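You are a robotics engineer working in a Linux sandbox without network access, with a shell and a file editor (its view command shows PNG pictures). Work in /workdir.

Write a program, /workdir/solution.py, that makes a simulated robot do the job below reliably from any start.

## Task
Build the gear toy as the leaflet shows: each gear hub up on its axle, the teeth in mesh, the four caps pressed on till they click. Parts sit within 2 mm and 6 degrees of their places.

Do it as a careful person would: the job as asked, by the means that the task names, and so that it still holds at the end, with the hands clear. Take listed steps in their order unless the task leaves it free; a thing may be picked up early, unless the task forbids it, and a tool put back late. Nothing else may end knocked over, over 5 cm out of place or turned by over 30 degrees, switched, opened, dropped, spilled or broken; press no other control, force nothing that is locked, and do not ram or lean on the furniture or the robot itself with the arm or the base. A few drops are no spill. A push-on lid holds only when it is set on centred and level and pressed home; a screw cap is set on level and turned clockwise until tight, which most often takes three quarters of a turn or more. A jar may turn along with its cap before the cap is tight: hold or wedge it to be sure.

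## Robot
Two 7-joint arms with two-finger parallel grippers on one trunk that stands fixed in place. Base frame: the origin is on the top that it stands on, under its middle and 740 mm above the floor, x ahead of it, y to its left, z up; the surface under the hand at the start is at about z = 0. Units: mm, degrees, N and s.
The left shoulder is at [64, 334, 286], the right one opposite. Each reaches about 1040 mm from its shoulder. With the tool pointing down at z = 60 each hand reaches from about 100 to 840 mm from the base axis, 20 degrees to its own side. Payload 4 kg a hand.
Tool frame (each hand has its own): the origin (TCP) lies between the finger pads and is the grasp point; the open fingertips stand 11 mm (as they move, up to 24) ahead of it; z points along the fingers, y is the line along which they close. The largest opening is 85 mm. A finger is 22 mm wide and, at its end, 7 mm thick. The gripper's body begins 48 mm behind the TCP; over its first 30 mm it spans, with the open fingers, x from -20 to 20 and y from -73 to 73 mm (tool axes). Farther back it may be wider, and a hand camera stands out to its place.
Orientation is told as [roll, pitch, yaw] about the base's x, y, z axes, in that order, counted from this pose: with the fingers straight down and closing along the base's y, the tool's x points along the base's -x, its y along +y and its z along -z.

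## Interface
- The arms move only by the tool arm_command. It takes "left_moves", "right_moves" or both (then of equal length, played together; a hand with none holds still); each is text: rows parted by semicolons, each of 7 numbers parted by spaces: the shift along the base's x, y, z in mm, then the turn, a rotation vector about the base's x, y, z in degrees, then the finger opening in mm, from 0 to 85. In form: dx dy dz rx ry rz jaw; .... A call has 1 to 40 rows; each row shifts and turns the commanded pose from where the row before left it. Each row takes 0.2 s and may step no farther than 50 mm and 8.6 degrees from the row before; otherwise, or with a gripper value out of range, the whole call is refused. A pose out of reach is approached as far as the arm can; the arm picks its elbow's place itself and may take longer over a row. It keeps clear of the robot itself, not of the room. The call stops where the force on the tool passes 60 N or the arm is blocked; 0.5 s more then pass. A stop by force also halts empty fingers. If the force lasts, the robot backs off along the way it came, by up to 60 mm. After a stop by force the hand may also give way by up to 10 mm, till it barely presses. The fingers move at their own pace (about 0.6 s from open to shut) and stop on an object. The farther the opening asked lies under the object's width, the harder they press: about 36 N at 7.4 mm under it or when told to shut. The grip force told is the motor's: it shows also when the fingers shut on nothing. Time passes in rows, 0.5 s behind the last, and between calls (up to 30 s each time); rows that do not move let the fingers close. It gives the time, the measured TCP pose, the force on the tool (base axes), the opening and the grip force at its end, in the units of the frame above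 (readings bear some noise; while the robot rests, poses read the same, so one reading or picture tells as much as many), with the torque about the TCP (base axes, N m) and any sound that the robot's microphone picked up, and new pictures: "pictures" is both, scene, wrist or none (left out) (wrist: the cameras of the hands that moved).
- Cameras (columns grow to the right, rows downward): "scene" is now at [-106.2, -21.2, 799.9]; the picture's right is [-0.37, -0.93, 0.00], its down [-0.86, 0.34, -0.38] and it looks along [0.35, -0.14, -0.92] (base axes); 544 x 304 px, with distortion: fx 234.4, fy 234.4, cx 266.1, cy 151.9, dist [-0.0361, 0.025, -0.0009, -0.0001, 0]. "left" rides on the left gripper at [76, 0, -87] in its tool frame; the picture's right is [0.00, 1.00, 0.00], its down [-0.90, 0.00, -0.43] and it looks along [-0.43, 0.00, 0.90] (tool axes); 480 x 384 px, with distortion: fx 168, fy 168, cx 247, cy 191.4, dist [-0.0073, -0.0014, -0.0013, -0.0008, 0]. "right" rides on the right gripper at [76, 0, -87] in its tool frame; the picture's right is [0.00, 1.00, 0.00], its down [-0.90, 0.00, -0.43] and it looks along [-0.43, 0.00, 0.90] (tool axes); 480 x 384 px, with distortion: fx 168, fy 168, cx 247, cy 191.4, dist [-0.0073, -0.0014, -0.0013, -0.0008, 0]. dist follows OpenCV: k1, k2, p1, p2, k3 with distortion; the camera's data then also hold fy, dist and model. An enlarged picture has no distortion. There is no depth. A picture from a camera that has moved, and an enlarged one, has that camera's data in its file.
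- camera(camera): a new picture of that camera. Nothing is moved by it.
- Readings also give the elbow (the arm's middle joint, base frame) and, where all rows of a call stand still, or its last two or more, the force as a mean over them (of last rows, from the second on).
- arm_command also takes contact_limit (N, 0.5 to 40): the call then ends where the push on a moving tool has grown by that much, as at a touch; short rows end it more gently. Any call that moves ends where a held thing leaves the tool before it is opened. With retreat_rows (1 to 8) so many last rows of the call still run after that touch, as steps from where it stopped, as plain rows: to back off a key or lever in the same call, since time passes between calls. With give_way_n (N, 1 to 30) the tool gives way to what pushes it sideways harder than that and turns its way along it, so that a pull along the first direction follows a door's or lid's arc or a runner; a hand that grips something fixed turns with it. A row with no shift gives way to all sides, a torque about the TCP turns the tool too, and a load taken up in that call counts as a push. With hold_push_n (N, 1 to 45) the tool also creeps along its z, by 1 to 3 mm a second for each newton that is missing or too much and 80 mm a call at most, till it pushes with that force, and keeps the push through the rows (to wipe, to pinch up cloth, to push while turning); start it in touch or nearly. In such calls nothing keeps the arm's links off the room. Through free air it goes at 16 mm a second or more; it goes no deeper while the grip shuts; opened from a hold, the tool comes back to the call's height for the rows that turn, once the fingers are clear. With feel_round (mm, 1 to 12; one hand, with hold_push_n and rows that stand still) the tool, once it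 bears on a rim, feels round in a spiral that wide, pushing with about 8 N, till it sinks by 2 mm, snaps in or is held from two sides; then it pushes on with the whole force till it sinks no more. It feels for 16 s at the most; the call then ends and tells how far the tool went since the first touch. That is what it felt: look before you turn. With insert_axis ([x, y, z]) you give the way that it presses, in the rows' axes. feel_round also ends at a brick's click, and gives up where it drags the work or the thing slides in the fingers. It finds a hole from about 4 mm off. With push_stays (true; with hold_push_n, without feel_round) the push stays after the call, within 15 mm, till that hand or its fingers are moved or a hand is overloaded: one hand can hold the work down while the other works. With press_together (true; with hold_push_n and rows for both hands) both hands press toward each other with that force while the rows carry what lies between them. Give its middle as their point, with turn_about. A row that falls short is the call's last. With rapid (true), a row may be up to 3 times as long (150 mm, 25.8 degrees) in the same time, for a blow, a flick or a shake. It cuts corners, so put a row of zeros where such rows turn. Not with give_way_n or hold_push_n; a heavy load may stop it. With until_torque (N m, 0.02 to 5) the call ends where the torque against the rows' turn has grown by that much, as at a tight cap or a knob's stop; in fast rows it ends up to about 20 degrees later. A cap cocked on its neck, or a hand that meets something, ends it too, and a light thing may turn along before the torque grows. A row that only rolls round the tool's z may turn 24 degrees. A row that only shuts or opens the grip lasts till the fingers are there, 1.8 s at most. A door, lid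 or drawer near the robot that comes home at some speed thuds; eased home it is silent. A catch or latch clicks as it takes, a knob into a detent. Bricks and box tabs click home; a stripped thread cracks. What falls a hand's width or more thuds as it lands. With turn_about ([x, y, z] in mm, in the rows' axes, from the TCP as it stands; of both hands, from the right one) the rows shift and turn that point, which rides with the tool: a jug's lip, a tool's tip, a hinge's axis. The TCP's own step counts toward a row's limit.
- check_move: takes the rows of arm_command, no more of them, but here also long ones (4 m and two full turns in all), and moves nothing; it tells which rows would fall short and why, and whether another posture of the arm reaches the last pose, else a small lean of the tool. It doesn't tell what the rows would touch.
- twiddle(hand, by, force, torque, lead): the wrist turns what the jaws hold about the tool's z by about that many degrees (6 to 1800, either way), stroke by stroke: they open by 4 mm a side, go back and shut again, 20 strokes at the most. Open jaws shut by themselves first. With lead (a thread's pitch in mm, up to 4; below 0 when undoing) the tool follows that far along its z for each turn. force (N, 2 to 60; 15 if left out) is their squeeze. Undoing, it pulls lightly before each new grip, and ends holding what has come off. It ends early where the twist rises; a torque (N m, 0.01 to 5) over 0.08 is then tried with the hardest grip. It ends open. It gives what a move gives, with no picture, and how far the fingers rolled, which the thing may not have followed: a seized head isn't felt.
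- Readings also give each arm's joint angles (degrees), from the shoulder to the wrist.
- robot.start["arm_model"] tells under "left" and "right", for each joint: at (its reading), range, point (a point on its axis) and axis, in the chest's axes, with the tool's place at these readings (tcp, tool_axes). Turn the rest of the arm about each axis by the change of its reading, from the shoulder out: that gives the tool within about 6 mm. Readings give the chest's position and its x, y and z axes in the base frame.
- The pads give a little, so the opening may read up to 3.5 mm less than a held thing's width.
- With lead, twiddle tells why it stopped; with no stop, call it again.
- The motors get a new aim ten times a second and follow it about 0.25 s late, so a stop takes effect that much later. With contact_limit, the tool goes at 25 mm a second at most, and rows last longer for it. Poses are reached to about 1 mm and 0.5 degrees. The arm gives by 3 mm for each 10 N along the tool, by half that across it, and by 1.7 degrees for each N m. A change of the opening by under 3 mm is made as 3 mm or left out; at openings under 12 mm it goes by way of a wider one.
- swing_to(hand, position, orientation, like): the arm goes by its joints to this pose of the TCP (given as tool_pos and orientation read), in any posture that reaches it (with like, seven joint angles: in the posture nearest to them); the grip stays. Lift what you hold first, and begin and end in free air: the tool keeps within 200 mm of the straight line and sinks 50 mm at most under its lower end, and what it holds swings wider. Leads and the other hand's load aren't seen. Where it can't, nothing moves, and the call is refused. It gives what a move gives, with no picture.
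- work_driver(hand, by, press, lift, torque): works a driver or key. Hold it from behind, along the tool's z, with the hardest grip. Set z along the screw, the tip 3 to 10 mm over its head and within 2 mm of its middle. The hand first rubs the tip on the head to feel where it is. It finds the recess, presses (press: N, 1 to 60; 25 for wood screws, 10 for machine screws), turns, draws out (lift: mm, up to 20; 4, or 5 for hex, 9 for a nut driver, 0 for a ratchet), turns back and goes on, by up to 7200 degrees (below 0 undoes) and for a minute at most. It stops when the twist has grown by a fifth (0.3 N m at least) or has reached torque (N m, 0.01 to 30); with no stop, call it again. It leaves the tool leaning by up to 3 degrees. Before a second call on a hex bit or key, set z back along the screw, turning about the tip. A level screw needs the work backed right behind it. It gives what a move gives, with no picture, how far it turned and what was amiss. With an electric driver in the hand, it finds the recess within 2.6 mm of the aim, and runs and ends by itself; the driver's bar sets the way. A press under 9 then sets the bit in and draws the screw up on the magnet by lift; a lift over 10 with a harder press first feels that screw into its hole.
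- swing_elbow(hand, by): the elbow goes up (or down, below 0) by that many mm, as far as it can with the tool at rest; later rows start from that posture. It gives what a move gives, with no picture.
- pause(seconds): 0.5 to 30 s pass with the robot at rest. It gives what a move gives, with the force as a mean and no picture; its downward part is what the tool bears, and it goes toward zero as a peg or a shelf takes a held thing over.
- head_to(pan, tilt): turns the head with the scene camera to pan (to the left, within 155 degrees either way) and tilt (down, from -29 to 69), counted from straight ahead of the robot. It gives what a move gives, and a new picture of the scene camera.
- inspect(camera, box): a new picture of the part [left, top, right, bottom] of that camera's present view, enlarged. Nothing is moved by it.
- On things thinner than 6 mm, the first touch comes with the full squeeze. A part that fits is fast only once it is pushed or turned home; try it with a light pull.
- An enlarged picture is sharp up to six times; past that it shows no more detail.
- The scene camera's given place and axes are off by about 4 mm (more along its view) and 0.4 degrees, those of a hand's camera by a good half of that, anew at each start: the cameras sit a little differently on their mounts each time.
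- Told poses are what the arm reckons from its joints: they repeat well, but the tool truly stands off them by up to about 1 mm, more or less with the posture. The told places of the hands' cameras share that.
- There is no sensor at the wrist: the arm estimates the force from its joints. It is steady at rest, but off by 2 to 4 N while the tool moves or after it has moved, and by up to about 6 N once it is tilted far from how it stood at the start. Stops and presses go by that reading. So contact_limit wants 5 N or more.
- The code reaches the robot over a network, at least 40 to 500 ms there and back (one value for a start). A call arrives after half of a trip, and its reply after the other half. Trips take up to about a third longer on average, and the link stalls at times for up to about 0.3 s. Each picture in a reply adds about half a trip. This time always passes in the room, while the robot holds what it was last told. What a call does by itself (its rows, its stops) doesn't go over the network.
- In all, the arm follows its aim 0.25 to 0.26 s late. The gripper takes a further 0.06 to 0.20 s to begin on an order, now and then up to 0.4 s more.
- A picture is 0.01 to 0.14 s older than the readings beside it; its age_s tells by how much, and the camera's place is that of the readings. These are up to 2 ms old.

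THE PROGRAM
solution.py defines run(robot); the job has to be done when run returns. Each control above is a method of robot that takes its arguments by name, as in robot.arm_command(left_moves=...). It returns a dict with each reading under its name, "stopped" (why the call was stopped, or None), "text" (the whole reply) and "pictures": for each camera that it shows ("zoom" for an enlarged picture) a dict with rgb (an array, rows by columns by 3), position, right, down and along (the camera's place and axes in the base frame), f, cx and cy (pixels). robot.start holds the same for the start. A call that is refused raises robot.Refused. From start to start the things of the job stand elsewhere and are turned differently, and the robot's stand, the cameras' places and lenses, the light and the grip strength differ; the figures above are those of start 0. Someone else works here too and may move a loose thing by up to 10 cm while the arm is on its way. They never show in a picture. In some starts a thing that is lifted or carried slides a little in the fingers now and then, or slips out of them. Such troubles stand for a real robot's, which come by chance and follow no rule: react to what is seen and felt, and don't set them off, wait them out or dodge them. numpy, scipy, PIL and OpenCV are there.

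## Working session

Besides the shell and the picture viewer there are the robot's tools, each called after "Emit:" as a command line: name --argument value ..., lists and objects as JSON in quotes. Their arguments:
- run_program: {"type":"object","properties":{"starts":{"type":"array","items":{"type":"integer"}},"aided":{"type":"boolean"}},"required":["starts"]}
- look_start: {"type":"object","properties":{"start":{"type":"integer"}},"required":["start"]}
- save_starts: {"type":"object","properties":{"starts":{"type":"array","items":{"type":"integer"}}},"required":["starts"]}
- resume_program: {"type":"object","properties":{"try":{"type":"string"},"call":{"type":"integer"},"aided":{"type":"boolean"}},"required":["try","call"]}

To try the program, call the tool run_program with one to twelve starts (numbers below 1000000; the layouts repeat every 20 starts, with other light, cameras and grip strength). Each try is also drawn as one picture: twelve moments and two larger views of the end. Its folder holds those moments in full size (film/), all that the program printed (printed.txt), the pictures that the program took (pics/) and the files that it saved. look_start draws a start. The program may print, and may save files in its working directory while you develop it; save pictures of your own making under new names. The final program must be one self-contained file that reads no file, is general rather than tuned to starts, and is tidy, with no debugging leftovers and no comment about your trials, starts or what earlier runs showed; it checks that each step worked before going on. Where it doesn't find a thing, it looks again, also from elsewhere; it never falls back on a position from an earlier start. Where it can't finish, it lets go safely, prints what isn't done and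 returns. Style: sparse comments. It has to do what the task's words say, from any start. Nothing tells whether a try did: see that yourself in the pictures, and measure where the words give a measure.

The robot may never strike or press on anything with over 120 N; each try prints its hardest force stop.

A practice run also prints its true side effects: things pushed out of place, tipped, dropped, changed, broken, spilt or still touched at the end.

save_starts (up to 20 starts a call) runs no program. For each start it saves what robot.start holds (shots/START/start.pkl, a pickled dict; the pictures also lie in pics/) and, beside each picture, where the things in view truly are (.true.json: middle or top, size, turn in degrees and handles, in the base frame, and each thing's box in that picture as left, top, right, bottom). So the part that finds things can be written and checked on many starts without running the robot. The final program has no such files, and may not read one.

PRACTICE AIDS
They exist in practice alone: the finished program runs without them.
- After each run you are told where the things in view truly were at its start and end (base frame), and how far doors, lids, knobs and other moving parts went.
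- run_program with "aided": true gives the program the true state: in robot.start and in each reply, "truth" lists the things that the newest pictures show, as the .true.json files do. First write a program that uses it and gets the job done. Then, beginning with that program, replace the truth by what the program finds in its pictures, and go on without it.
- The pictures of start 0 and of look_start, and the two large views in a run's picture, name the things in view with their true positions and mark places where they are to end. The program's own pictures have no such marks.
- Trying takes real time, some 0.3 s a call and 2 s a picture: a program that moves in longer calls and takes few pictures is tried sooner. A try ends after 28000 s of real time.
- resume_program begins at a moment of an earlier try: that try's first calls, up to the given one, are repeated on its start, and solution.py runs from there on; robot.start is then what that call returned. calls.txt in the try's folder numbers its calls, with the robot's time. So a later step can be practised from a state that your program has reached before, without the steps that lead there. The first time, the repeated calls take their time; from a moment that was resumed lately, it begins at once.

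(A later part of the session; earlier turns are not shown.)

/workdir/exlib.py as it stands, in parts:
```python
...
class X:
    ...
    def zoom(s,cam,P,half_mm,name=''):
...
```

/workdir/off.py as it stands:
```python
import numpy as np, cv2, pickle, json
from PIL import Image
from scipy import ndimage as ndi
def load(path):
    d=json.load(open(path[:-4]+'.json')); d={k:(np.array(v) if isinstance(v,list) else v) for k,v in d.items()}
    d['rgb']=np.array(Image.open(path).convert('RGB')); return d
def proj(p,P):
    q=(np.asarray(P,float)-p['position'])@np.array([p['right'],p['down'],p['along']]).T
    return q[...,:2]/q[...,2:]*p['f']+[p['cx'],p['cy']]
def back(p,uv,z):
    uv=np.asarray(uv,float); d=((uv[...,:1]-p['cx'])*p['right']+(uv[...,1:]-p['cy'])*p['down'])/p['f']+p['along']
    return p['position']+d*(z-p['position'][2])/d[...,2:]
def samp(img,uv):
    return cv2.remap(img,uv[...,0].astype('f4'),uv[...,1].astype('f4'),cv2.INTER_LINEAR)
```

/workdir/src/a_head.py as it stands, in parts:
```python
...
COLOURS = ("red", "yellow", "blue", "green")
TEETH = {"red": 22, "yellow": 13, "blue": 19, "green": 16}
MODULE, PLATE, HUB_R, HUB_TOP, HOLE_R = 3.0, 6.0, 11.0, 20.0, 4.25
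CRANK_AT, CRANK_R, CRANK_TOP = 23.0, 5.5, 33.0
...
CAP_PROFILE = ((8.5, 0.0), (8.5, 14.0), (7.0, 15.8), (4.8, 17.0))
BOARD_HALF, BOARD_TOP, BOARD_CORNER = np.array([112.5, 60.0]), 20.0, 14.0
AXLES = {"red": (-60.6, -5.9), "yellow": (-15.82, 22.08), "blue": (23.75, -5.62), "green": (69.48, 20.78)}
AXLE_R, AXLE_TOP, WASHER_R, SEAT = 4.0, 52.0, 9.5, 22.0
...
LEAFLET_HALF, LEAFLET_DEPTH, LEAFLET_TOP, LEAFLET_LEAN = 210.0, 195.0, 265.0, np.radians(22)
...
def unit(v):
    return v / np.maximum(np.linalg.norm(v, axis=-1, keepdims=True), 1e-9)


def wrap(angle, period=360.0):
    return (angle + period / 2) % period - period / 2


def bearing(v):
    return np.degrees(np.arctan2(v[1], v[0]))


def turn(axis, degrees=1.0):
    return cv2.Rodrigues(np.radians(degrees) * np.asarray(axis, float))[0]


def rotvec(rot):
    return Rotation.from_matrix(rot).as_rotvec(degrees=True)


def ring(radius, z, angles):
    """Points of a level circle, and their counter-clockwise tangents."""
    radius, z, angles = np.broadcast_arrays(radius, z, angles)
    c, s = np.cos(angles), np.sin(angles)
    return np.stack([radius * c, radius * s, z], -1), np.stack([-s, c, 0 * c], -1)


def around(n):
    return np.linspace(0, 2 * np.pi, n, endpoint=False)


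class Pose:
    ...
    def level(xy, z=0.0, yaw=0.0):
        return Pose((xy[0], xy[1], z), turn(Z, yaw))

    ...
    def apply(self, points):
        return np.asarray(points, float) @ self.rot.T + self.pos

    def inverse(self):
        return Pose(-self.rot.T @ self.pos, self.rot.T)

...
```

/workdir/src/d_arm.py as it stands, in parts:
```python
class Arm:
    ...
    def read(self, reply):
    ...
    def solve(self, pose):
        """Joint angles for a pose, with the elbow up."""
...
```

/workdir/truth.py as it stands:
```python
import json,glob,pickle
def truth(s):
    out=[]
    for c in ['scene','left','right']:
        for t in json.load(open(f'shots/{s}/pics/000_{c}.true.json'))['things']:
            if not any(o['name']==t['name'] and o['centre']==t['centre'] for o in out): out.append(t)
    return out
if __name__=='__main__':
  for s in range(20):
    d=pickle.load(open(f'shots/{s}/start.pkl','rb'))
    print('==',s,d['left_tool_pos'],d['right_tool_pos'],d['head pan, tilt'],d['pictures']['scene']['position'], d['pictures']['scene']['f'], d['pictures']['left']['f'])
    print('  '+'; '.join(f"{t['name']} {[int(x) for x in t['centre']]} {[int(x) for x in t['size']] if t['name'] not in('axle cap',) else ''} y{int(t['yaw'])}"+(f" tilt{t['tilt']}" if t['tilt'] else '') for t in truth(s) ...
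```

View /workdir/pics/a.png

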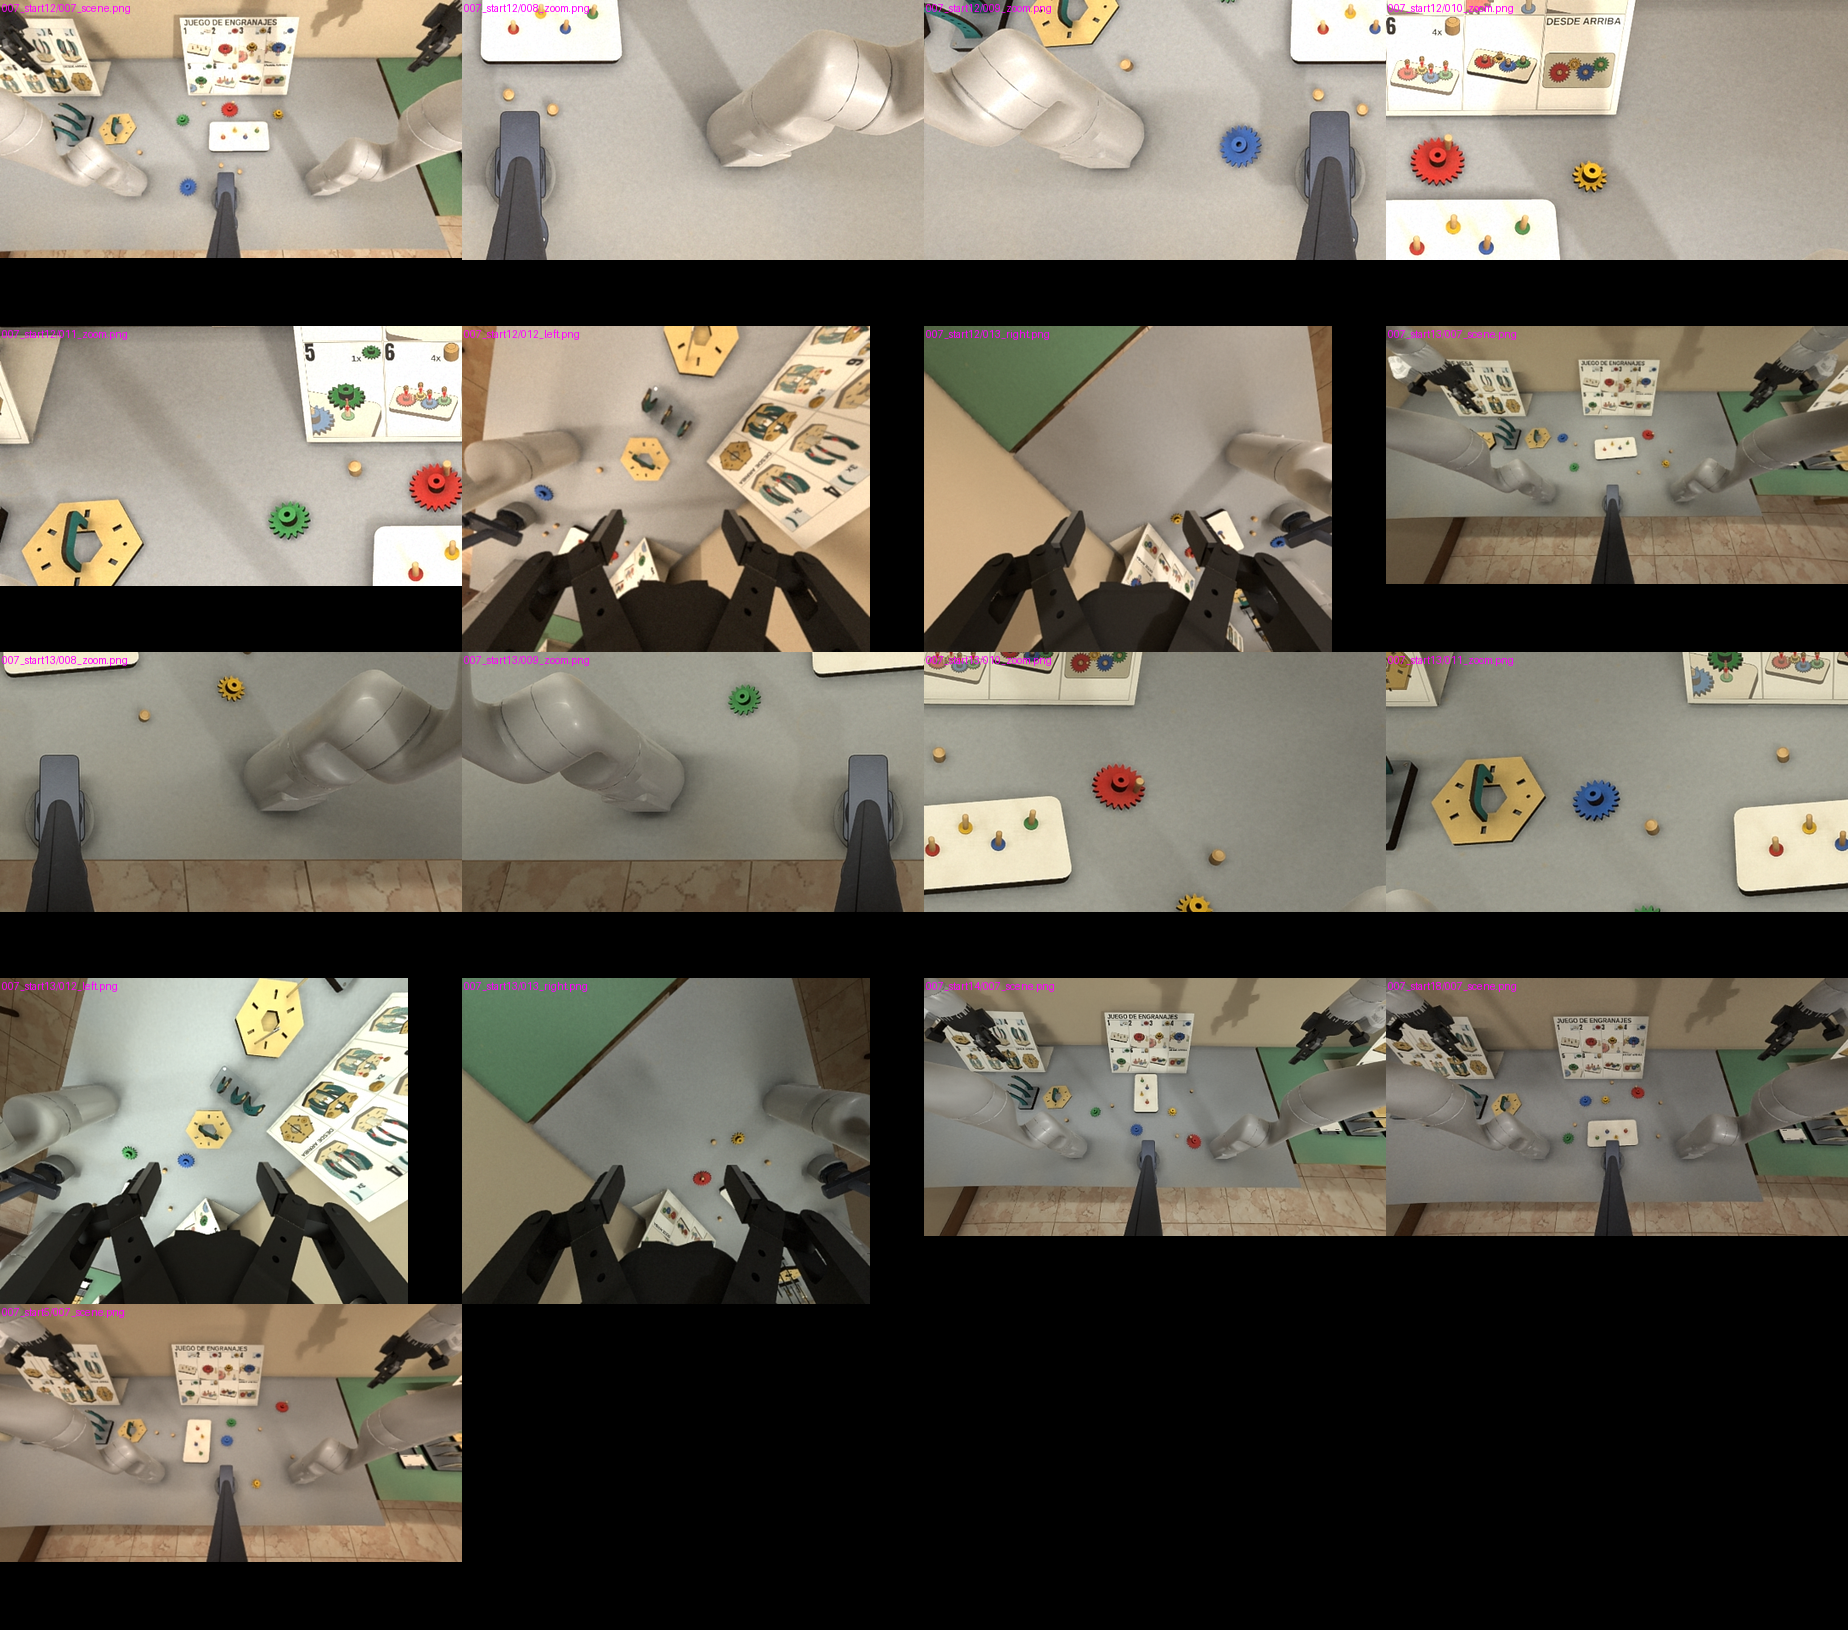

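```bash
cd /workdir; cat > src/b_see.py <<'E'
# RGB weights that rise on a colour and vanish on grey; EITHER_WAY takes any change of colour.
TINTS = {"red": (1, -1, 0), "yellow": (0, 1, -1), "blue": (-0.5, -0.5, 1), "green": (-0.5, 1, -0.5)}
BRIGHT, WOOD, EITHER_WAY = (0.33, 0.33, 0.33), (1, 0, -1), (0, 0, 0)
HUES = {"red": (0, 16), "yellow": (47, 13), "blue": (218, 22), "green": (132, 35)}

Edges = namedtuple("Edges", "points tangents tints")
Matches = namedtuple("Matches", "view points pixels normals tried")
Fit = namedtuple("Fit", "pose share matches")


def box(low, high):
    return np.array([[x, y, z] for x in (low[0], high[0]) for y in (low[1], high[1]) for z in (low[2], high[2])], float)


def drum(radius, bottom, top, xy=(0, 0)):
    return ring(radius, np.array([[bottom], [top]]), around(20))[0].reshape(-1, 3) + (*xy, 0)


class View:
    """A picture with its camera's pose, and the solids known to stand in front of the work."""

    def __init__(self, picture, error=Pose(), screens=()):
        self.image = picture["rgb"].astype(np.float32)
        self.f, self.centre = picture["f"], np.array([picture["cx"], picture["cy"]])
        self.told = Pose(picture["position"], Rotation.from_matrix(
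            np.array([picture["right"], picture["down"], picture["along"]]).T).as_matrix())
        self.pose = self.told @ error
        self.screens = list(screens)
        self.size = np.array(self.image.shape[1::-1])

    def local(self, points):
        return (points - self.pose.pos) @ self.pose.rot

    def project(self, points):
        q = self.local(points)
        return q[..., :2] / np.maximum(q[..., 2:], 1.0) * self.f + self.centre

    def sample(self, pixels):
        pixels = np.clip(pixels, -9, 9999).astype(np.float32)
        return cv2.remap(self.image, pixels[..., 0], pixels[..., 1], cv2.INTER_LINEAR)

    def shows(self, points, solids=(), margin=3):
        """Which points lie within the picture and are not covered by a convex solid."""
        free = np.full(self.size[::-1], 255, np.uint8)
        for solid in (*self.screens, *solids):
            hull = cv2.convexHull(np.clip(self.project(solid), -9999, 9999).astype(np.int32))
            cv2.fillConvexPoly(free, hull, 0)
            cv2.polylines(free, [hull], True, 0, 2 * margin)
        pixels = self.project(points)
        inside = ((pixels > margin) & (pixels < self.size - 1 - margin)).all(-1)
        u, v = np.moveaxis(np.where(inside[..., None], pixels, 0).astype(int), -1, 0)
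        return inside & (free[v, u] > 0)

    def scale(self, point):
        return self.f / max(self.local(point)[2], 1.0)


class Plan:
    """A view redrawn as a map of a level plane, with colours relative to the table's grey."""

    def __init__(self, view, z, low, high, step=1.0):
        self.low, self.step = np.array(low, float), step
        x, y = np.meshgrid(np.arange(low[0], high[0], step), np.arange(low[1], high[1], step), indexing="ij")
        points = np.stack([x, y, np.full_like(x, z)], -1)
        self.valid = view.shows(points, margin=1)
        rgb = view.sample(view.project(points)) + 4
        seen = rgb[self.valid] if self.valid.any() else np.ones((1, 3))
        grey = np.median(seen[seen.sum(1) >= 0.4 * np.percentile(seen.sum(1), 80)], 0)
        self.rgb = np.where(self.valid[..., None], rgb / grey, 1).astype(np.float32)
        self.hue, self.saturation, self.value = cv2.split(cv2.cvtColor(self.rgb, cv2.COLOR_RGB2HSV))

    def place(self, index):
        return self.low + self.step * np.array(index)

    def coloured(self, colour, least=0.4):
        middle, spread = HUES[colour]
        least += 0.2 * (colour == "yellow")
        return (np.abs(wrap(self.hue - middle)) < spread) & (self.saturation > least) & (self.value > 0.25)

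    def shifter(self, layer, reach):
        """A function that gives the layer as seen at an offset from each cell."""
        pad = int(reach / self.step) + 2
        padded = np.pad(layer.astype(np.float32), pad, mode="edge")

        def shifted(offset):
            i, j = np.rint(np.asarray(offset[:2]) / self.step).astype(int) + pad
            return padded[i:i + layer.shape[0], j:j + layer.shape[1]]
        return shifted

    def best_pose(self, score, yaws):
        best = -np.inf, None
        for yaw in yaws:
            scores = score(turn(Z, yaw))
            index = np.unravel_index(scores.argmax(), scores.shape)
            if scores[index] > best[0]:
                best = scores[index], Pose.level(self.place(index), 0, yaw)
        return best


def edges(points, tangents, tint, keep=None):
    """Edge points; seen from the camera, the tinted side lies to the left of the tangents."""
    points, tangents = points.reshape(-1, 3), tangents.reshape(-1, 3)
    keep = np.ones(len(points), bool) if keep is None else keep.ravel()
    return Edges(points[keep], tangents[keep], np.tile(np.float32(tint), (keep.sum(), 1)))


def join(parts):
    return Edges(*(np.concatenate(column) for column in zip(*parts)))


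def pitch_radius(colour):
    return MODULE * TEETH[colour] / 2


def tip_radius(colour):
    return pitch_radius(colour) + MODULE


def crank_solid():
    return drum(CRANK_R, PLATE, CRANK_TOP, (CRANK_AT, 0))


def gear_solids(colour):
    solids = [drum(tip_radius(colour), 0, PLATE), drum(HUB_R, PLATE, HUB_TOP)]
    return solids + [crank_solid()] * (colour == "red")


def cap_solid():
    radii, heights = np.array(CAP_PROFILE).T
    return ring(radii[:, None], heights[:, None], around(48))[0].reshape(-1, 3)


def facing(view, pose, xy=(0, 0)):
    eye = pose.inverse().apply(view.pose.pos)
    return np.radians(bearing(eye[:2] - xy)), np.linalg.norm(eye[:2] - xy)


def hub_edges(view, pose, colour, xy=(0, 0), z=0.0):
    """The two arcs where the hub's dark side meets the coloured faces."""
    toward, distance = facing(view, pose, xy)
    angles = toward + np.linspace(-1.1, 1.1, 20 if distance > 35 else 0)
    top, tangents = ring(HUB_R, HUB_TOP, angles)
    foot = ring(HUB_R, PLATE, angles)[0]
    return edges(np.stack([top, foot]) + (*xy, z), np.stack([tangents, -tangents]), TINTS[colour])


def tooth_edges(colour, z):
    n, pitch, pressure = TEETH[colour], pitch_radius(colour), np.radians(25)

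    def half_width(radius):
        angle = np.arccos(np.minimum(pitch * np.cos(pressure) / radius, 1))
        return 2.08 / pitch + np.tan(pressure) - pressure - np.tan(angle) + angle

    radii, teeth = pitch + np.array([-2.0, -0.5, 1.0, 2.2]), around(n)[:, None]
    parts = [edges(*ring(pitch - 1.25 * MODULE, z, teeth + np.pi / n), TINTS[colour])]
    for side in (1, -1):
        a, b = (ring(r, z, teeth + side * half_width(r))[0] for r in (radii, radii - 0.01 * side))
        parts.append(edges(a, unit(b - a), TINTS[colour]))
    return join(parts)


def gear_model(colour, on_axle=False, covers=()):
    teeth = tooth_edges(colour, PLATE)

    def model(view, pose):
        tall = [pose.apply(solid) for solid in gear_solids(colour)[1:]]
        seen = view.shows(pose.apply(teeth.points), [*tall, *covers])
        rest = [hub_edges(view, pose, colour)]
        if not on_axle:
            points, tangents = ring(HOLE_R, HUB_TOP, around(20))
            rest.append(edges(points, -tangents, TINTS[colour]))
        rest = join(rest)
        clear = view.shows(pose.apply(rest.points), tall[1:])
        return join([Edges(*(c[seen] for c in teeth)), Edges(*(c[clear] for c in rest))])
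    return model


def outline_edges(view, pose, solid, tint, count=60):
    """The silhouette of a convex solid."""
    pixels = view.project(pose.apply(solid))
    order = cv2.convexHull(pixels.astype(np.float32), clockwise=True, returnPoints=False).ravel()
    order = np.r_[order, order[0]]
    length = np.r_[0, np.cumsum(np.linalg.norm(np.diff(pixels[order], axis=0), axis=1))]
    marks = (np.arange(count) + 0.5) / count * length[-1]
    a, b = (np.stack([np.interp(marks + d, length, solid[order, k]) for k in range(3)], 1)
            for d in (0, 0.002 * length[-1]))
    return edges(a, unit(b - a), tint)


def cap_model(tint):
    solid = cap_solid()
    return lambda view, pose: outline_edges(view, pose, solid, tint)


def board_outline(z, spacing=8.0):
    parts = []
    for k in range(4):
        along, out = turn(Z, 90 * k)[:, :2].T
        half = abs(along[:2] @ BOARD_HALF) - BOARD_CORNER - 2
        steps = np.linspace(-half, half, int(2 * half / spacing))[:, None]
        points = steps * along - out * abs(out[:2] @ BOARD_HALF) + z * Z
        parts.append(edges(points, np.tile(along, (len(points), 1)), BRIGHT))
    return join(parts)


def board_model(gears):
    """The board with the gears that sit on it; gears maps a colour to its turn on the board."""
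    outline = board_outline(BOARD_TOP)

    def model(view, pose):
        solids = {c: [Pose.level(AXLES[c], SEAT, gears[c]).apply(s) for s in gear_solids(c)] for c in gears}
        pins = {c: drum(AXLE_R, SEAT, AXLE_TOP, AXLES[c]) for c in COLOURS}
        parts = [(outline, [*pins.values(), *sum(solids.values(), [])])]
        for colour, xy in AXLES.items():
            others = [s for c in gears if c != colour for s in solids[c]]
            if colour in gears:
                parts.append((hub_edges(view, pose, colour, xy, SEAT), solids.get("red", [])[2:]))
                continue
            toward, distance = facing(view, pose, xy)
            near = np.cos(around(32) - toward) > WASHER_R / max(distance, 1)
            points, tangents = ring(WASHER_R, np.where(near, BOARD_TOP, SEAT), around(32))
            parts.append((edges(points + (*xy, 0), tangents, TINTS[colour]), [pins[colour], *others]))
            pin = np.vstack([drum(AXLE_R, SEAT, AXLE_TOP - 1, xy), drum(AXLE_R - 1, SEAT, AXLE_TOP, xy)])
            side = outline_edges(view, pose, pin, EITHER_WAY, 40)
            parts.append((edges(side.points, side.tangents, EITHER_WAY, side.points[:, 2] > SEAT + 12), []))
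        kept = []
        for part, covers in parts:
            seen = view.shows(pose.apply(part.points), [pose.apply(s) for s in covers])
            kept.append(Edges(*(column[seen] for column in part)))
        return join(kept)
    return model


def match(view, model, pose, reach):
    """Looks across each edge of the model, reach mm either way, for the edge in the picture."""
    points, tangents, tints = model(view, pose)
    pixels = view.project(pose.apply(points))
    if len(points) < 8:
        return Matches(view, points[:0], pixels[:0], pixels[:0], len(points))
    along = unit(view.project(pose.apply(points + 0.05 * tangents)) - pixels)
    normals = np.stack([-along[:, 1], along[:, 0]], 1)
    scale = view.scale(pose.pos)
    reach = max(reach * scale, 2.5)
    steps = np.arange(-np.ceil(reach) - 3, np.ceil(reach) + 3.1, 0.5)
    across = pixels[:, None] + steps[:, None] * normals[:, None]
    profile = np.mean([view.sample(across + k * along[:, None]) for k in (-1, 0, 1)], 0)
    slope = ndi.gaussian_filter1d(profile, 2.0, axis=1, order=1, mode="nearest") * 2
    fall = np.where(tints.any(1)[:, None], -(slope * tints[:, None]).sum(2), np.linalg.norm(slope, axis=2) / 1.7)
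    peaks = (fall[:, 1:-1] > fall[:, :-2]) & (fall[:, 1:-1] >= fall[:, 2:]) & (np.abs(steps[1:-1]) <= reach)
    best = (peaks * fall[:, 1:-1] * (1 - 0.5 * np.abs(steps[1:-1]) / reach)).argmax(1)
    rows = np.arange(len(points))
    before, top, after = (fall[rows, best + k] for k in range(3))
    found = peaks[rows, best] & (top > 1.5) & (top > 0.12 * np.percentile(top, 75))
    found &= ((across > 0) & (across < view.size - 1)).all((1, 2))
    offset = steps[best + 1] + 0.25 * (before - after) / np.minimum(before - 2 * top + after, -1e-6)
    return Matches(view, points[found], (pixels + offset[:, None] * normals)[found], normals[found], len(points))


def misses(matches, pose):
    return ((matches.view.project(pose.apply(matches.points)) - matches.pixels) * matches.normals).sum(1)


def nudged(pose, twist):
    return Pose(pose.pos + twist[:3], turn(twist[3:]) @ pose.rot)


def fit(views, model, guess, freedom, reaches, frame=np.eye(3), start=None):
    """The pose at which the model's edges lie best on the pictures.

    freedom says how far it may stray from the guess: three shifts and three turns in the given frame."""
    pose = start or guess
    stiffness = np.kron(np.eye(2), frame).T / np.array(freedom)[:, None]
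    for reach in reaches:
        found = [match(view, model, pose, reach) for view in views]
        for narrowing in (0.5, 0.3, 0.2, 0.2):
            stray = np.r_[pose.pos - guess.pos, rotvec(pose.rot @ guess.rot.T)]
            normal, pull = stiffness.T @ stiffness, stiffness.T @ stiffness @ stray
            for m in found:
                miss = misses(m, pose)
                jac = np.stack([misses(m, nudged(pose, 0.01 * e)) - miss for e in np.eye(6)], 1) / 0.01
                spread = max(narrowing * reach * m.view.scale(pose.pos), 0.7)
                weight = 1 / (1 + (miss / spread) ** 2) ** 2 * min(1, 60 / max(len(miss), 1)) / 0.3
                normal += jac.T @ (jac * weight[:, None])
                pull += jac.T @ (miss * weight)
            pose = nudged(pose, -np.linalg.solve(normal, pull))
    hits = sum((np.abs(misses(m, pose)) < max(1.2, 0.3 * m.view.scale(pose.pos))).sum() for m in found)
    return Fit(pose, hits / max(sum(m.tried for m in found), 30), found)


def tooth_search(view, colour, guess, reach, covers=()):
    """Shifts and turns a gear within its plane to where its teeth stand out best."""
    n, pitch = TEETH[colour], pitch_radius(colour)
    angles = around(6 * n)
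    circle = ring(pitch + np.array([[-1.5], [0.5]]), PLATE, angles)[0].reshape(-1, 3)
    grid = np.arange(-reach, reach + 0.1, 1.0)
    shifts = np.array([(x, y, 0) for x in grid for y in grid])
    points = guess.apply(shifts[:, None] + circle)
    tint = view.sample(view.project(points)) @ np.float32(TINTS[colour])
    seen = view.shows(points, covers)
    tint = (tint - (tint * seen).sum(1, keepdims=True) / np.maximum(seen.sum(1, keepdims=True), 1)) * seen
    wave = tint @ np.tile(np.exp(1j * n * angles), 2)
    best = np.abs(wave).argmax()
    return guess @ Pose.level(shifts[best], 0, np.degrees(np.angle(wave[best])) / n)


def crank_search(view, pose):
    """Turns the red gear by whole teeth till its crank lies on the one in the picture."""
    options = [pose @ Pose.level((0, 0), 0, yaw) for yaw in np.degrees(around(TEETH["red"]))]
    knob = np.vstack([drum(3.5, z, z + 4, (CRANK_AT, 0)) for z in (14, 22, 28)])
    points = np.array([option.apply(knob) for option in options])
    r, g, b = np.moveaxis(np.log(view.sample(view.project(points)) + 8), -1, 0)
    wood = np.clip(np.minimum(g - b, 0.45 - np.abs(r - g - 0.25)), -0.1, 0.3)
    return options[(wood * view.shows(points)).mean(1).argmax()]


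ON_TABLE = (9, 9, 2.0, 0.3, 0.3, 9)


def fit_gear(view, colour, guess, reach, freedom=ON_TABLE, on_axle=False, covers=()):
    pose = tooth_search(view, colour, guess, reach, covers)
    if colour == "red":
        pose = crank_search(view, pose)
    return fit([view], gear_model(colour, on_axle, covers), pose, freedom, (2.0, 1.2, 0.8, 0.6), pose.rot)


def find_gears(view, plan, colour):
    area = np.pi * pitch_radius(colour) ** 2
    mask = cv2.morphologyEx(plan.coloured(colour).astype(np.uint8), cv2.MORPH_CLOSE, np.ones((7, 7)))
    _, _, stats, centres = cv2.connectedComponentsWithStats(mask)
    fits = []
    for size, centre in zip(stats[1:, 4] * plan.step ** 2, centres[1:]):
        if 0.4 * area < size < 1.7 * area:
            fits.append(fit_gear(view, colour, Pose.level(plan.place(centre[::-1])), 9))
    return sorted((f for f in fits if f.share > 0.5), key=lambda f: -f.share)


def wood_spots(plan):
    """Places of cap-sized spots that are more wood-coloured than what lies round them."""
    r, g, b = cv2.split(np.log(cv2.GaussianBlur(plan.rgb, (0, 0), 2.5 / plan.step)))
    warm = r - b
    beside = plan.shifter(warm, 21)
    contrast = warm - np.sort([beside(p) for p in ring(20, 0, around(12))[0]], 0)[-3]
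    contrast *= (g - b > 0.3 * warm) & (g - b < 0.85 * warm) & (warm < 1.2) & (plan.value > 0.3)
    contrast = cv2.GaussianBlur(np.maximum(contrast, 0), (0, 0), 3 / plan.step)
    peaks = (contrast > 0.1) & (contrast == ndi.maximum_filter(contrast, int(15 / plan.step)))
    return [plan.place(index) for index in np.argwhere(peaks)]


def fit_cap(views, guess, depth=1.0, reaches=(4, 3, 2, 1.2, 0.8)):
    return fit(views, cap_model(WOOD), guess, (9, 9, depth, 0.1, 0.1, 0.1), reaches)


def find_caps(view, plan):
    fits = [fit_cap([view], Pose.level(xy)) for xy in wood_spots(plan)]
    return sorted((f for f in fits if f.share > 0.0), key=lambda f: -f.share)


def find_board(view, low, high):
    plan = Plan(view, BOARD_TOP, low, high, 3.0)
    light = plan.shifter(np.log(plan.rgb.mean(2)), 140)
    tinted = {c: plan.shifter(ndi.maximum_filter(plan.coloured(c, 0.25), 5), 140) for c in COLOURS}
    points, tangents, _ = board_outline(0, 18)
    outward = np.cross(tangents, Z)

    def score(rot):
        steps = [np.clip(light(rot @ (p - 5 * n)) - light(rot @ (p + 6 * n)), 0, 0.15) for p, n in zip(points, outward)]
        colours = [tinted[c](rot @ (*AXLES[c], 0)) for c in COLOURS]
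        return np.mean(steps, 0) / 0.15 + 0.5 * np.mean(colours, 0)

    best, pose = plan.best_pose(score, range(0, 360, 4))
    return best, pose


def find_leaflet(view, low, high):
    """The middle of the leaflet's foot, with x pointing behind it."""
    plan = Plan(view, 0, low, high, 3.0)
    light = plan.shifter(np.log(plan.rgb.mean(2)), 290)

    def score(rot):
        def step(ys):
            rises = [np.maximum(light(rot @ (3, y, 0)), light(rot @ (7, y, 0))) - light(rot @ (-4, y, 0)) for y in ys]
            return np.clip(rises, 0, 0.1).mean(0) / 0.1
        beyond = LEAFLET_HALF + np.arange(10, 60, 10)
        return step(np.linspace(-200, 200, 21)) - 0.25 * step(beyond) - 0.25 * step(-beyond)

    best, pose = plan.best_pose(score, np.arange(-21, 22, 1.5))
    return best, pose


E
cat > tv.py <<'E'
import glob,time,re,sys
exec(open('src/a_head.py').read()+open('src/b_see.py').read())
from off import load
from truth import truth
from PIL import Image
def draw(view,fits,model=None):
    im=view.image.astype('u1').copy()
    for f in fits:
        for m in f.matches:
            if m.view is view:
                for u,e in zip(view.project(f.pose.apply(m.points)),misses(m,f.pose)): cv2.circle(im,tuple(np.round(u).astype(int)),0,(255,0,255) if abs(e)<1.2 else (0,255,255),-1)
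    return im
def sheet(ims,cols,out='pics/a.png',s=1):
    w=max(i.shape[1] for i in ims);h=max(i.shape[0] for i in ims)
    M=Image.new('RGB',(w*cols,h*((len(ims)+cols-1)//cols)))
    for k,i in enumerate(ims): M.paste(Image.fromarray(i),(k%cols*w,k//cols*h))
    M.resize((int(M.width*s),int(M.height*s))).save(out)
E
cat > t1.py <<'E'
exec(open('tv.py').read())
for d in sorted(glob.glob('runs/007_*')):
    s=int(d.split('start')[1]); T=truth(s%20); print('==',s)
    def near(name,xy):
        c=[(np.linalg.norm(np.array(t['centre'][:2])-xy),t['yaw']) for t in T if t['name']==name]; return min(c)
    v=View(load(glob.glob(d+'/pics/007_scene.png')[0])); t=time.time()
    b,p=find_board(v,(0,-450),(620,450)); print('board',round(b,2),near('gear board',p.xy),p.yaw,time.time()-t)
    b,p=find_leaflet(v,(250,-450),(700,450)); print('leaf',round(b,2),p.xy,p.yaw,[t['centre'] for t in T if t['name']=='leaflet'])
    o=[]
    for f in sorted(glob.glob(d+'/pics/*zoom.png')):
        v=View(load(f)); pl=Plan(v,8,(-100,-600),(680,600))
        for c in COLOURS:
            for g in find_gears(v,pl,c): e,y=near(c+' gear',g.pose.xy); o.append(f'{c[0]} {g.share:.2f} e{e:.0f} a{wrap(g.pose.yaw-y,360 if c=="red" else 360/TEETH[c]):.0f}')
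        for g in find_caps(v,pl): e,y=near('axle cap',g.pose.xy); o.append(f'cap {g.share:.2f} e{e:.0f}'+(f' {g.pose.xy.round()}' if e>15 else ''))
    print('; '.join(o))
E
python3 t1.py 2>&1 | sed 's/np.float64//g'
```

```text
== 0
board 1.38 ((0.0), -87.0) -87.99999999999999 0.30535316467285156
leaf 1.0 [484. -96.] 0.0 [[579.0, -100.0, 133.0]]
y 0.98 e3 a-0; cap 1.00 e3; cap 0.88 e2; g 0.96 e1 a0; cap 0.28 e97 [273. 351.]; cap 0.17 e3; r 0.98 e2 a-0; y 1.00 e3 a0; cap 1.00 e2; cap 0.63 e133 [296. -51.]; cap 0.57 e100 [323. -94.]; cap 0.57 e204 [ 557. -244.]; cap 0.52 e235 [ 578. -266.]; cap 0.52 e165 [ 581. -137.]; cap 0.48 e130 [ 304. -143.]; cap 0.48 e134 [ 334. -190.]; cap 0.45 e196 [547.  62.]; cap 0.40 e147 [566. -55.]; cap 0.38 e151 [573. -76.]; cap 0.38 e220 [643. -98.]; cap 0.33 e190 [ 586. -188.]; cap 0.28 e173 [ 581. -160.]; r 0.96 e2 a-0; b 1.00 e2 a0; cap 1.00 e2; cap 0.70 e410 [565. 559.]; cap 0.22 e195 [546.  61.]
== 12
board 1.25 ((2.23606797749979), -90.0) -91.99999999999999 0.3137803077697754
leaf 0.99 [436. -57.] 1.5000000000000002 [[529.0, -50.0, 133.0]]
cap 1.00 e1; cap 0.88 e0; cap 0.78 e116 [238.  12.]; cap 0.68 e152 [265. -34.]; cap 0.57 e188 [ 273. -121.]; cap 0.47 e147 [244. -72.]; b 0.97 e2 a-0; cap 1.00 e1; cap 0.95 e4; cap 0.90 e0; cap 0.80 e116 [238.  12.]; cap 0.80 e152 [265. -34.]; cap 0.45 e147 [245. -73.]; r 0.93 e2 a1; y 1.00 e3 a-0; cap 0.70 e154 [267. -35.]; cap 0.67 e113 [235.  12.]; cap 0.63 e337 [ 528. -215.]; cap 0.58 e188 [ 273. -121.]; cap 0.58 e304 [ 508. -188.]; cap 0.53 e147 [244. -73.]; cap 0.52 e226 [530. -84.]; cap 0.48 e245 [594. -41.]; cap 0.42 e157 [515.  -1.]; cap 0.32 e245 [ 531. -106.]; cap 0.28 e230 [614.  50.]; r 0.92 e3 a1; g 0.95 e3 a0; cap 1.00 e4; cap 0.68 e113 [235.  12.]; cap 0.48 e243 [594. -37.]; cap 0.42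 e157 [515.  -1.]; cap 0.35 e151 [264. -34.]; cap 0.32 e117 [504. 111.]; cap 0.25 e231 [614.  45.]; cap 0.23 e95 [481. 111.]; cap 0.18 e104 [491. 108.]
== 13
board 1.13 ((14.560219778561036), -85.0) -87.99999999999999 0.29795217514038086
leaf 0.99 [550. -30.] -1.5000000000000002 [[630.0, -35.0, 133.0]]
y 1.00 e13 a-0; cap 0.63 e215 [ 173. -140.]; g 0.96 e10 a1; r 0.95 e13 a0; y 0.89 e13 a-1; cap 1.00 e14; cap 1.00 e14; cap 0.55 e111 [339.  -1.]; cap 0.50 e158 [356. -94.]; cap 0.48 e148 [324. -49.]; cap 0.43 e133 [311.  43.]; cap 0.43 e309 [ 645. -198.]; cap 0.38 e63 [ 228. -294.]; cap 0.38 e276 [ 624. -172.]; cap 0.32 e193 [636.  14.]; cap 0.30 e79 [ 227. -269.]; cap 0.13 e56 [ 230. -309.]; b 0.94 e11 a1; cap 1.00 e14; cap 0.93 e11; cap 0.65 e133 [311.  43.]; cap 0.55 e111 [340.  -1.]; cap 0.45 e147 [325. -49.]; cap 0.33 e193 [636.  14.]; cap 0.13 e192 [615. 125.]
== 14
board 1.25 ((6.324555320336759), 1.0) 0.0 0.30139684677124023
leaf 1.0 [493.   6.] 0.0 [[579.0, 0.0, 133.0]]
r 1.00 e7 a-0; y 1.00 e7 a-1; b 0.96 e9 a-1; cap 0.70 e7; b 0.99 e9 a-1; g 1.00 e12 a-1; cap 1.00 e15; cap 0.52 e12; cap 0.30 e147 [277. 527.]; cap 0.30 e105 [281. 463.]; y 0.99 e7 a-1; cap 1.00 e6; cap 0.67 e174 [303.  15.]; cap 0.65 e230 [ 582. -154.]; cap 0.55 e220 [ 563. -134.]; cap 0.50 e303 [588. -24.]; cap 0.42 e207 [398.  21.]; cap 0.38 e221 [446.  48.]; cap 0.33 e342 [582.  37.]; cap 0.33 e275 [592. -75.]; cap 0.32 e327 [574.  58.]; cap 0.30 e160 [345.  44.]; cap 0.25 e288 [588. -47.]; cap 0.13 e371 [638.  22.]; g 0.96 e12 a-1; cap 0.95 e12; cap 0.65 e174 [303.  16.]; cap 0.57 e159 [345.  45.]; cap 0.50 e302 [587. -24.]; cap 0.47 e207 [398.  21.]; cap 0.47 e326 [574.  58.]; cap 0.33 e342 [581.  37.]; cap 0.30 e223 [446.  45.]; cap 0.30 e288 [588. -47.]; cap 0.13 e371 [639.  22.]; cap 0.12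 e280 [553. 168.]
== 18
board 1.18 ((4.0), 92.0) 92.0 0.30777502059936523
leaf 1.0 [445.  42.] 1.5000000000000002 [[529.0, 50.0, 133.0]]
cap 1.00 e192 [116. -18.]; cap 1.00 e150 [147. -64.]; cap 0.73 e8; cap 0.17 e153 [150.  27.]; cap 0.15 e116 [120.  74.]; g 0.99 e4 a0; cap 1.00 e192 [115. -18.]; cap 1.00 e149 [147. -64.]; cap 0.88 e6; cap 0.43 e151 [146.  29.]; cap 0.40 e116 [116.  76.]; r 0.94 e10 a-0; y 0.98 e9 a0; cap 1.00 e12; cap 1.00 e12; cap 0.60 e172 [ 537. -107.]; cap 0.57 e144 [517. -88.]; cap 0.48 e137 [540.  25.]; cap 0.33 e143 [545. -26.]; cap 0.28 e136 [541.   3.]; y 1.00 e9 a0; b 0.97 e8 a0; g 0.63 e419 a8; cap 1.00 e12; cap 0.50 e137 [540.  25.]; cap 0.48 e212 [605.  75.]; cap 0.32 e143 [545. -26.]; cap 0.25 e136 [541.   0.]; cap 0.23 e161 [523. 113.]; cap 0.13 e151 [536.  80.]; cap 0.10 e236 [504. 218.]
== 5
board 1.25 ((8.246211251235321), 179.0) 180.0 0.3220481872558594
leaf 1.0 [442.  42.] 0.0 [[529.0, 40.0, 133.0]]
y 0.99 e6 a-0; b 0.94 e7 a0; cap 0.58 e6; cap 0.40 e214 [  21. -138.]; cap 0.17 e10; b 0.93 e7 a0; cap 0.73 e9; cap 0.67 e11; cap 0.63 e149 [249. 120.]; cap 0.45 e118 [214. 157.]; cap 0.43 e163 [165. 130.]; r 0.93 e9 a-1; b 0.87 e8 a0; g 0.94 e9 a0; cap 0.97 e9; cap 0.68 e252 [ 531. -116.]; cap 0.55 e241 [512. -92.]; cap 0.47 e313 [537.  13.]; cap 0.40 e392 [600.  61.]; cap 0.33 e290 [541. -37.]; cap 0.23 e299 [536. -10.]; b 0.86 e8 a0; g 0.95 e9 a0; cap 1.00 e10; cap 0.92 e10; cap 0.65 e130 [300. 149.]; cap 0.57 e150 [249. 119.]; cap 0.50 e390 [598.  61.]; cap 0.48 e313 [537.  13.]; cap 0.45 e264 [507. 210.]; cap 0.27 e342 [532.  74.]; cap 0.23 e320 [522. 100.]; cap 0.23 e299 [536.  -9.]
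```

```bash
cd /workdir; cat > t2.py <<'E'
exec(open('tv.py').read())
import pickle
ims=[]
L=[l for l in pickle.load(open('runs/004_start0/log.pkl','rb')) if l[0]=='cap']
err=Pose((-1.97,-.93,-.99),turn([.09,.29,0]))
vs=[View(load('runs/003_start0/pics/018_zoom.png'),err)]+[View(l[2],err) for l in L]
for v in vs:
    f=fit_cap([v],Pose.level((288,255)),.1); print(f.pose.pos,f.share)
    ims.append(draw(v,[f]))
    m=f.matches[0]; e=misses(m,f.pose)/v.scale(f.pose.pos)
    print([(round(z,1),round(float(np.median(e[np.abs(m.points[:,2]-z)<.7])),2)) for z in (0,7,14,15.8,17) if (np.abs(m.points[:,2]-z)<.7).any()])
sm=[]
for s in (13,14,5,18):
  for fn in sorted(glob.glob(f'runs/007_start{s}/pics/*zoom.png')):
    v=View(load(fn)); pl=Plan(v,8,(-100,-600),(680,600))
    for g in find_caps(v,pl):
        if min(np.linalg.norm(np.array(t['centre'][:2])-g.pose.xy) for t in truth(s)+[dict(name='axle cap',centre=[162,-137])] if t['name']=='axle cap')<18 and g.share<.9:
            u=v.project(g.pose.pos).astype(int); im=np.pad(draw(v,[]),((30,30),(30,30),(0,0)))[u[1]:u[1]+60,u[0]:u[0]+60]; im=cv2.resize(im,(240,192*5//4),interpolation=cv2.INTER_CUBIC)
            for q in v.project(g.pose.apply(g.matches[0].points)): cv2.circle(im,tuple(((q-u+30.5)*4).astype(int)),0,(255,0,255))
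            sm.append(im[24:216])
sm+=[sm[0]*0]*12
for k in range(3): ims.append(np.vstack([np.hstack(sm[4*k:4*k+2]),np.hstack(sm[4*k+2:4*k+4])]))
sheet(ims,3)
E
python3 t2.py
```

```text
[ 2.88001099e+02  2.54108405e+02 -1.40111503e-01] 1.0
[(0, 0.04), (7, 0.05), (14, 0.04)]
[ 2.88782955e+02  2.54356330e+02 -7.12599411e-02] 0.9666666666666667
[(0, 0.0), (7, -0.0), (14, 0.0)]
[2.89307282e+02 2.54754379e+02 2.33940309e-02] 0.5333333333333333
[(0, -0.15), (7, -0.02), (14, -0.28), (15.8, -0.07)]
```

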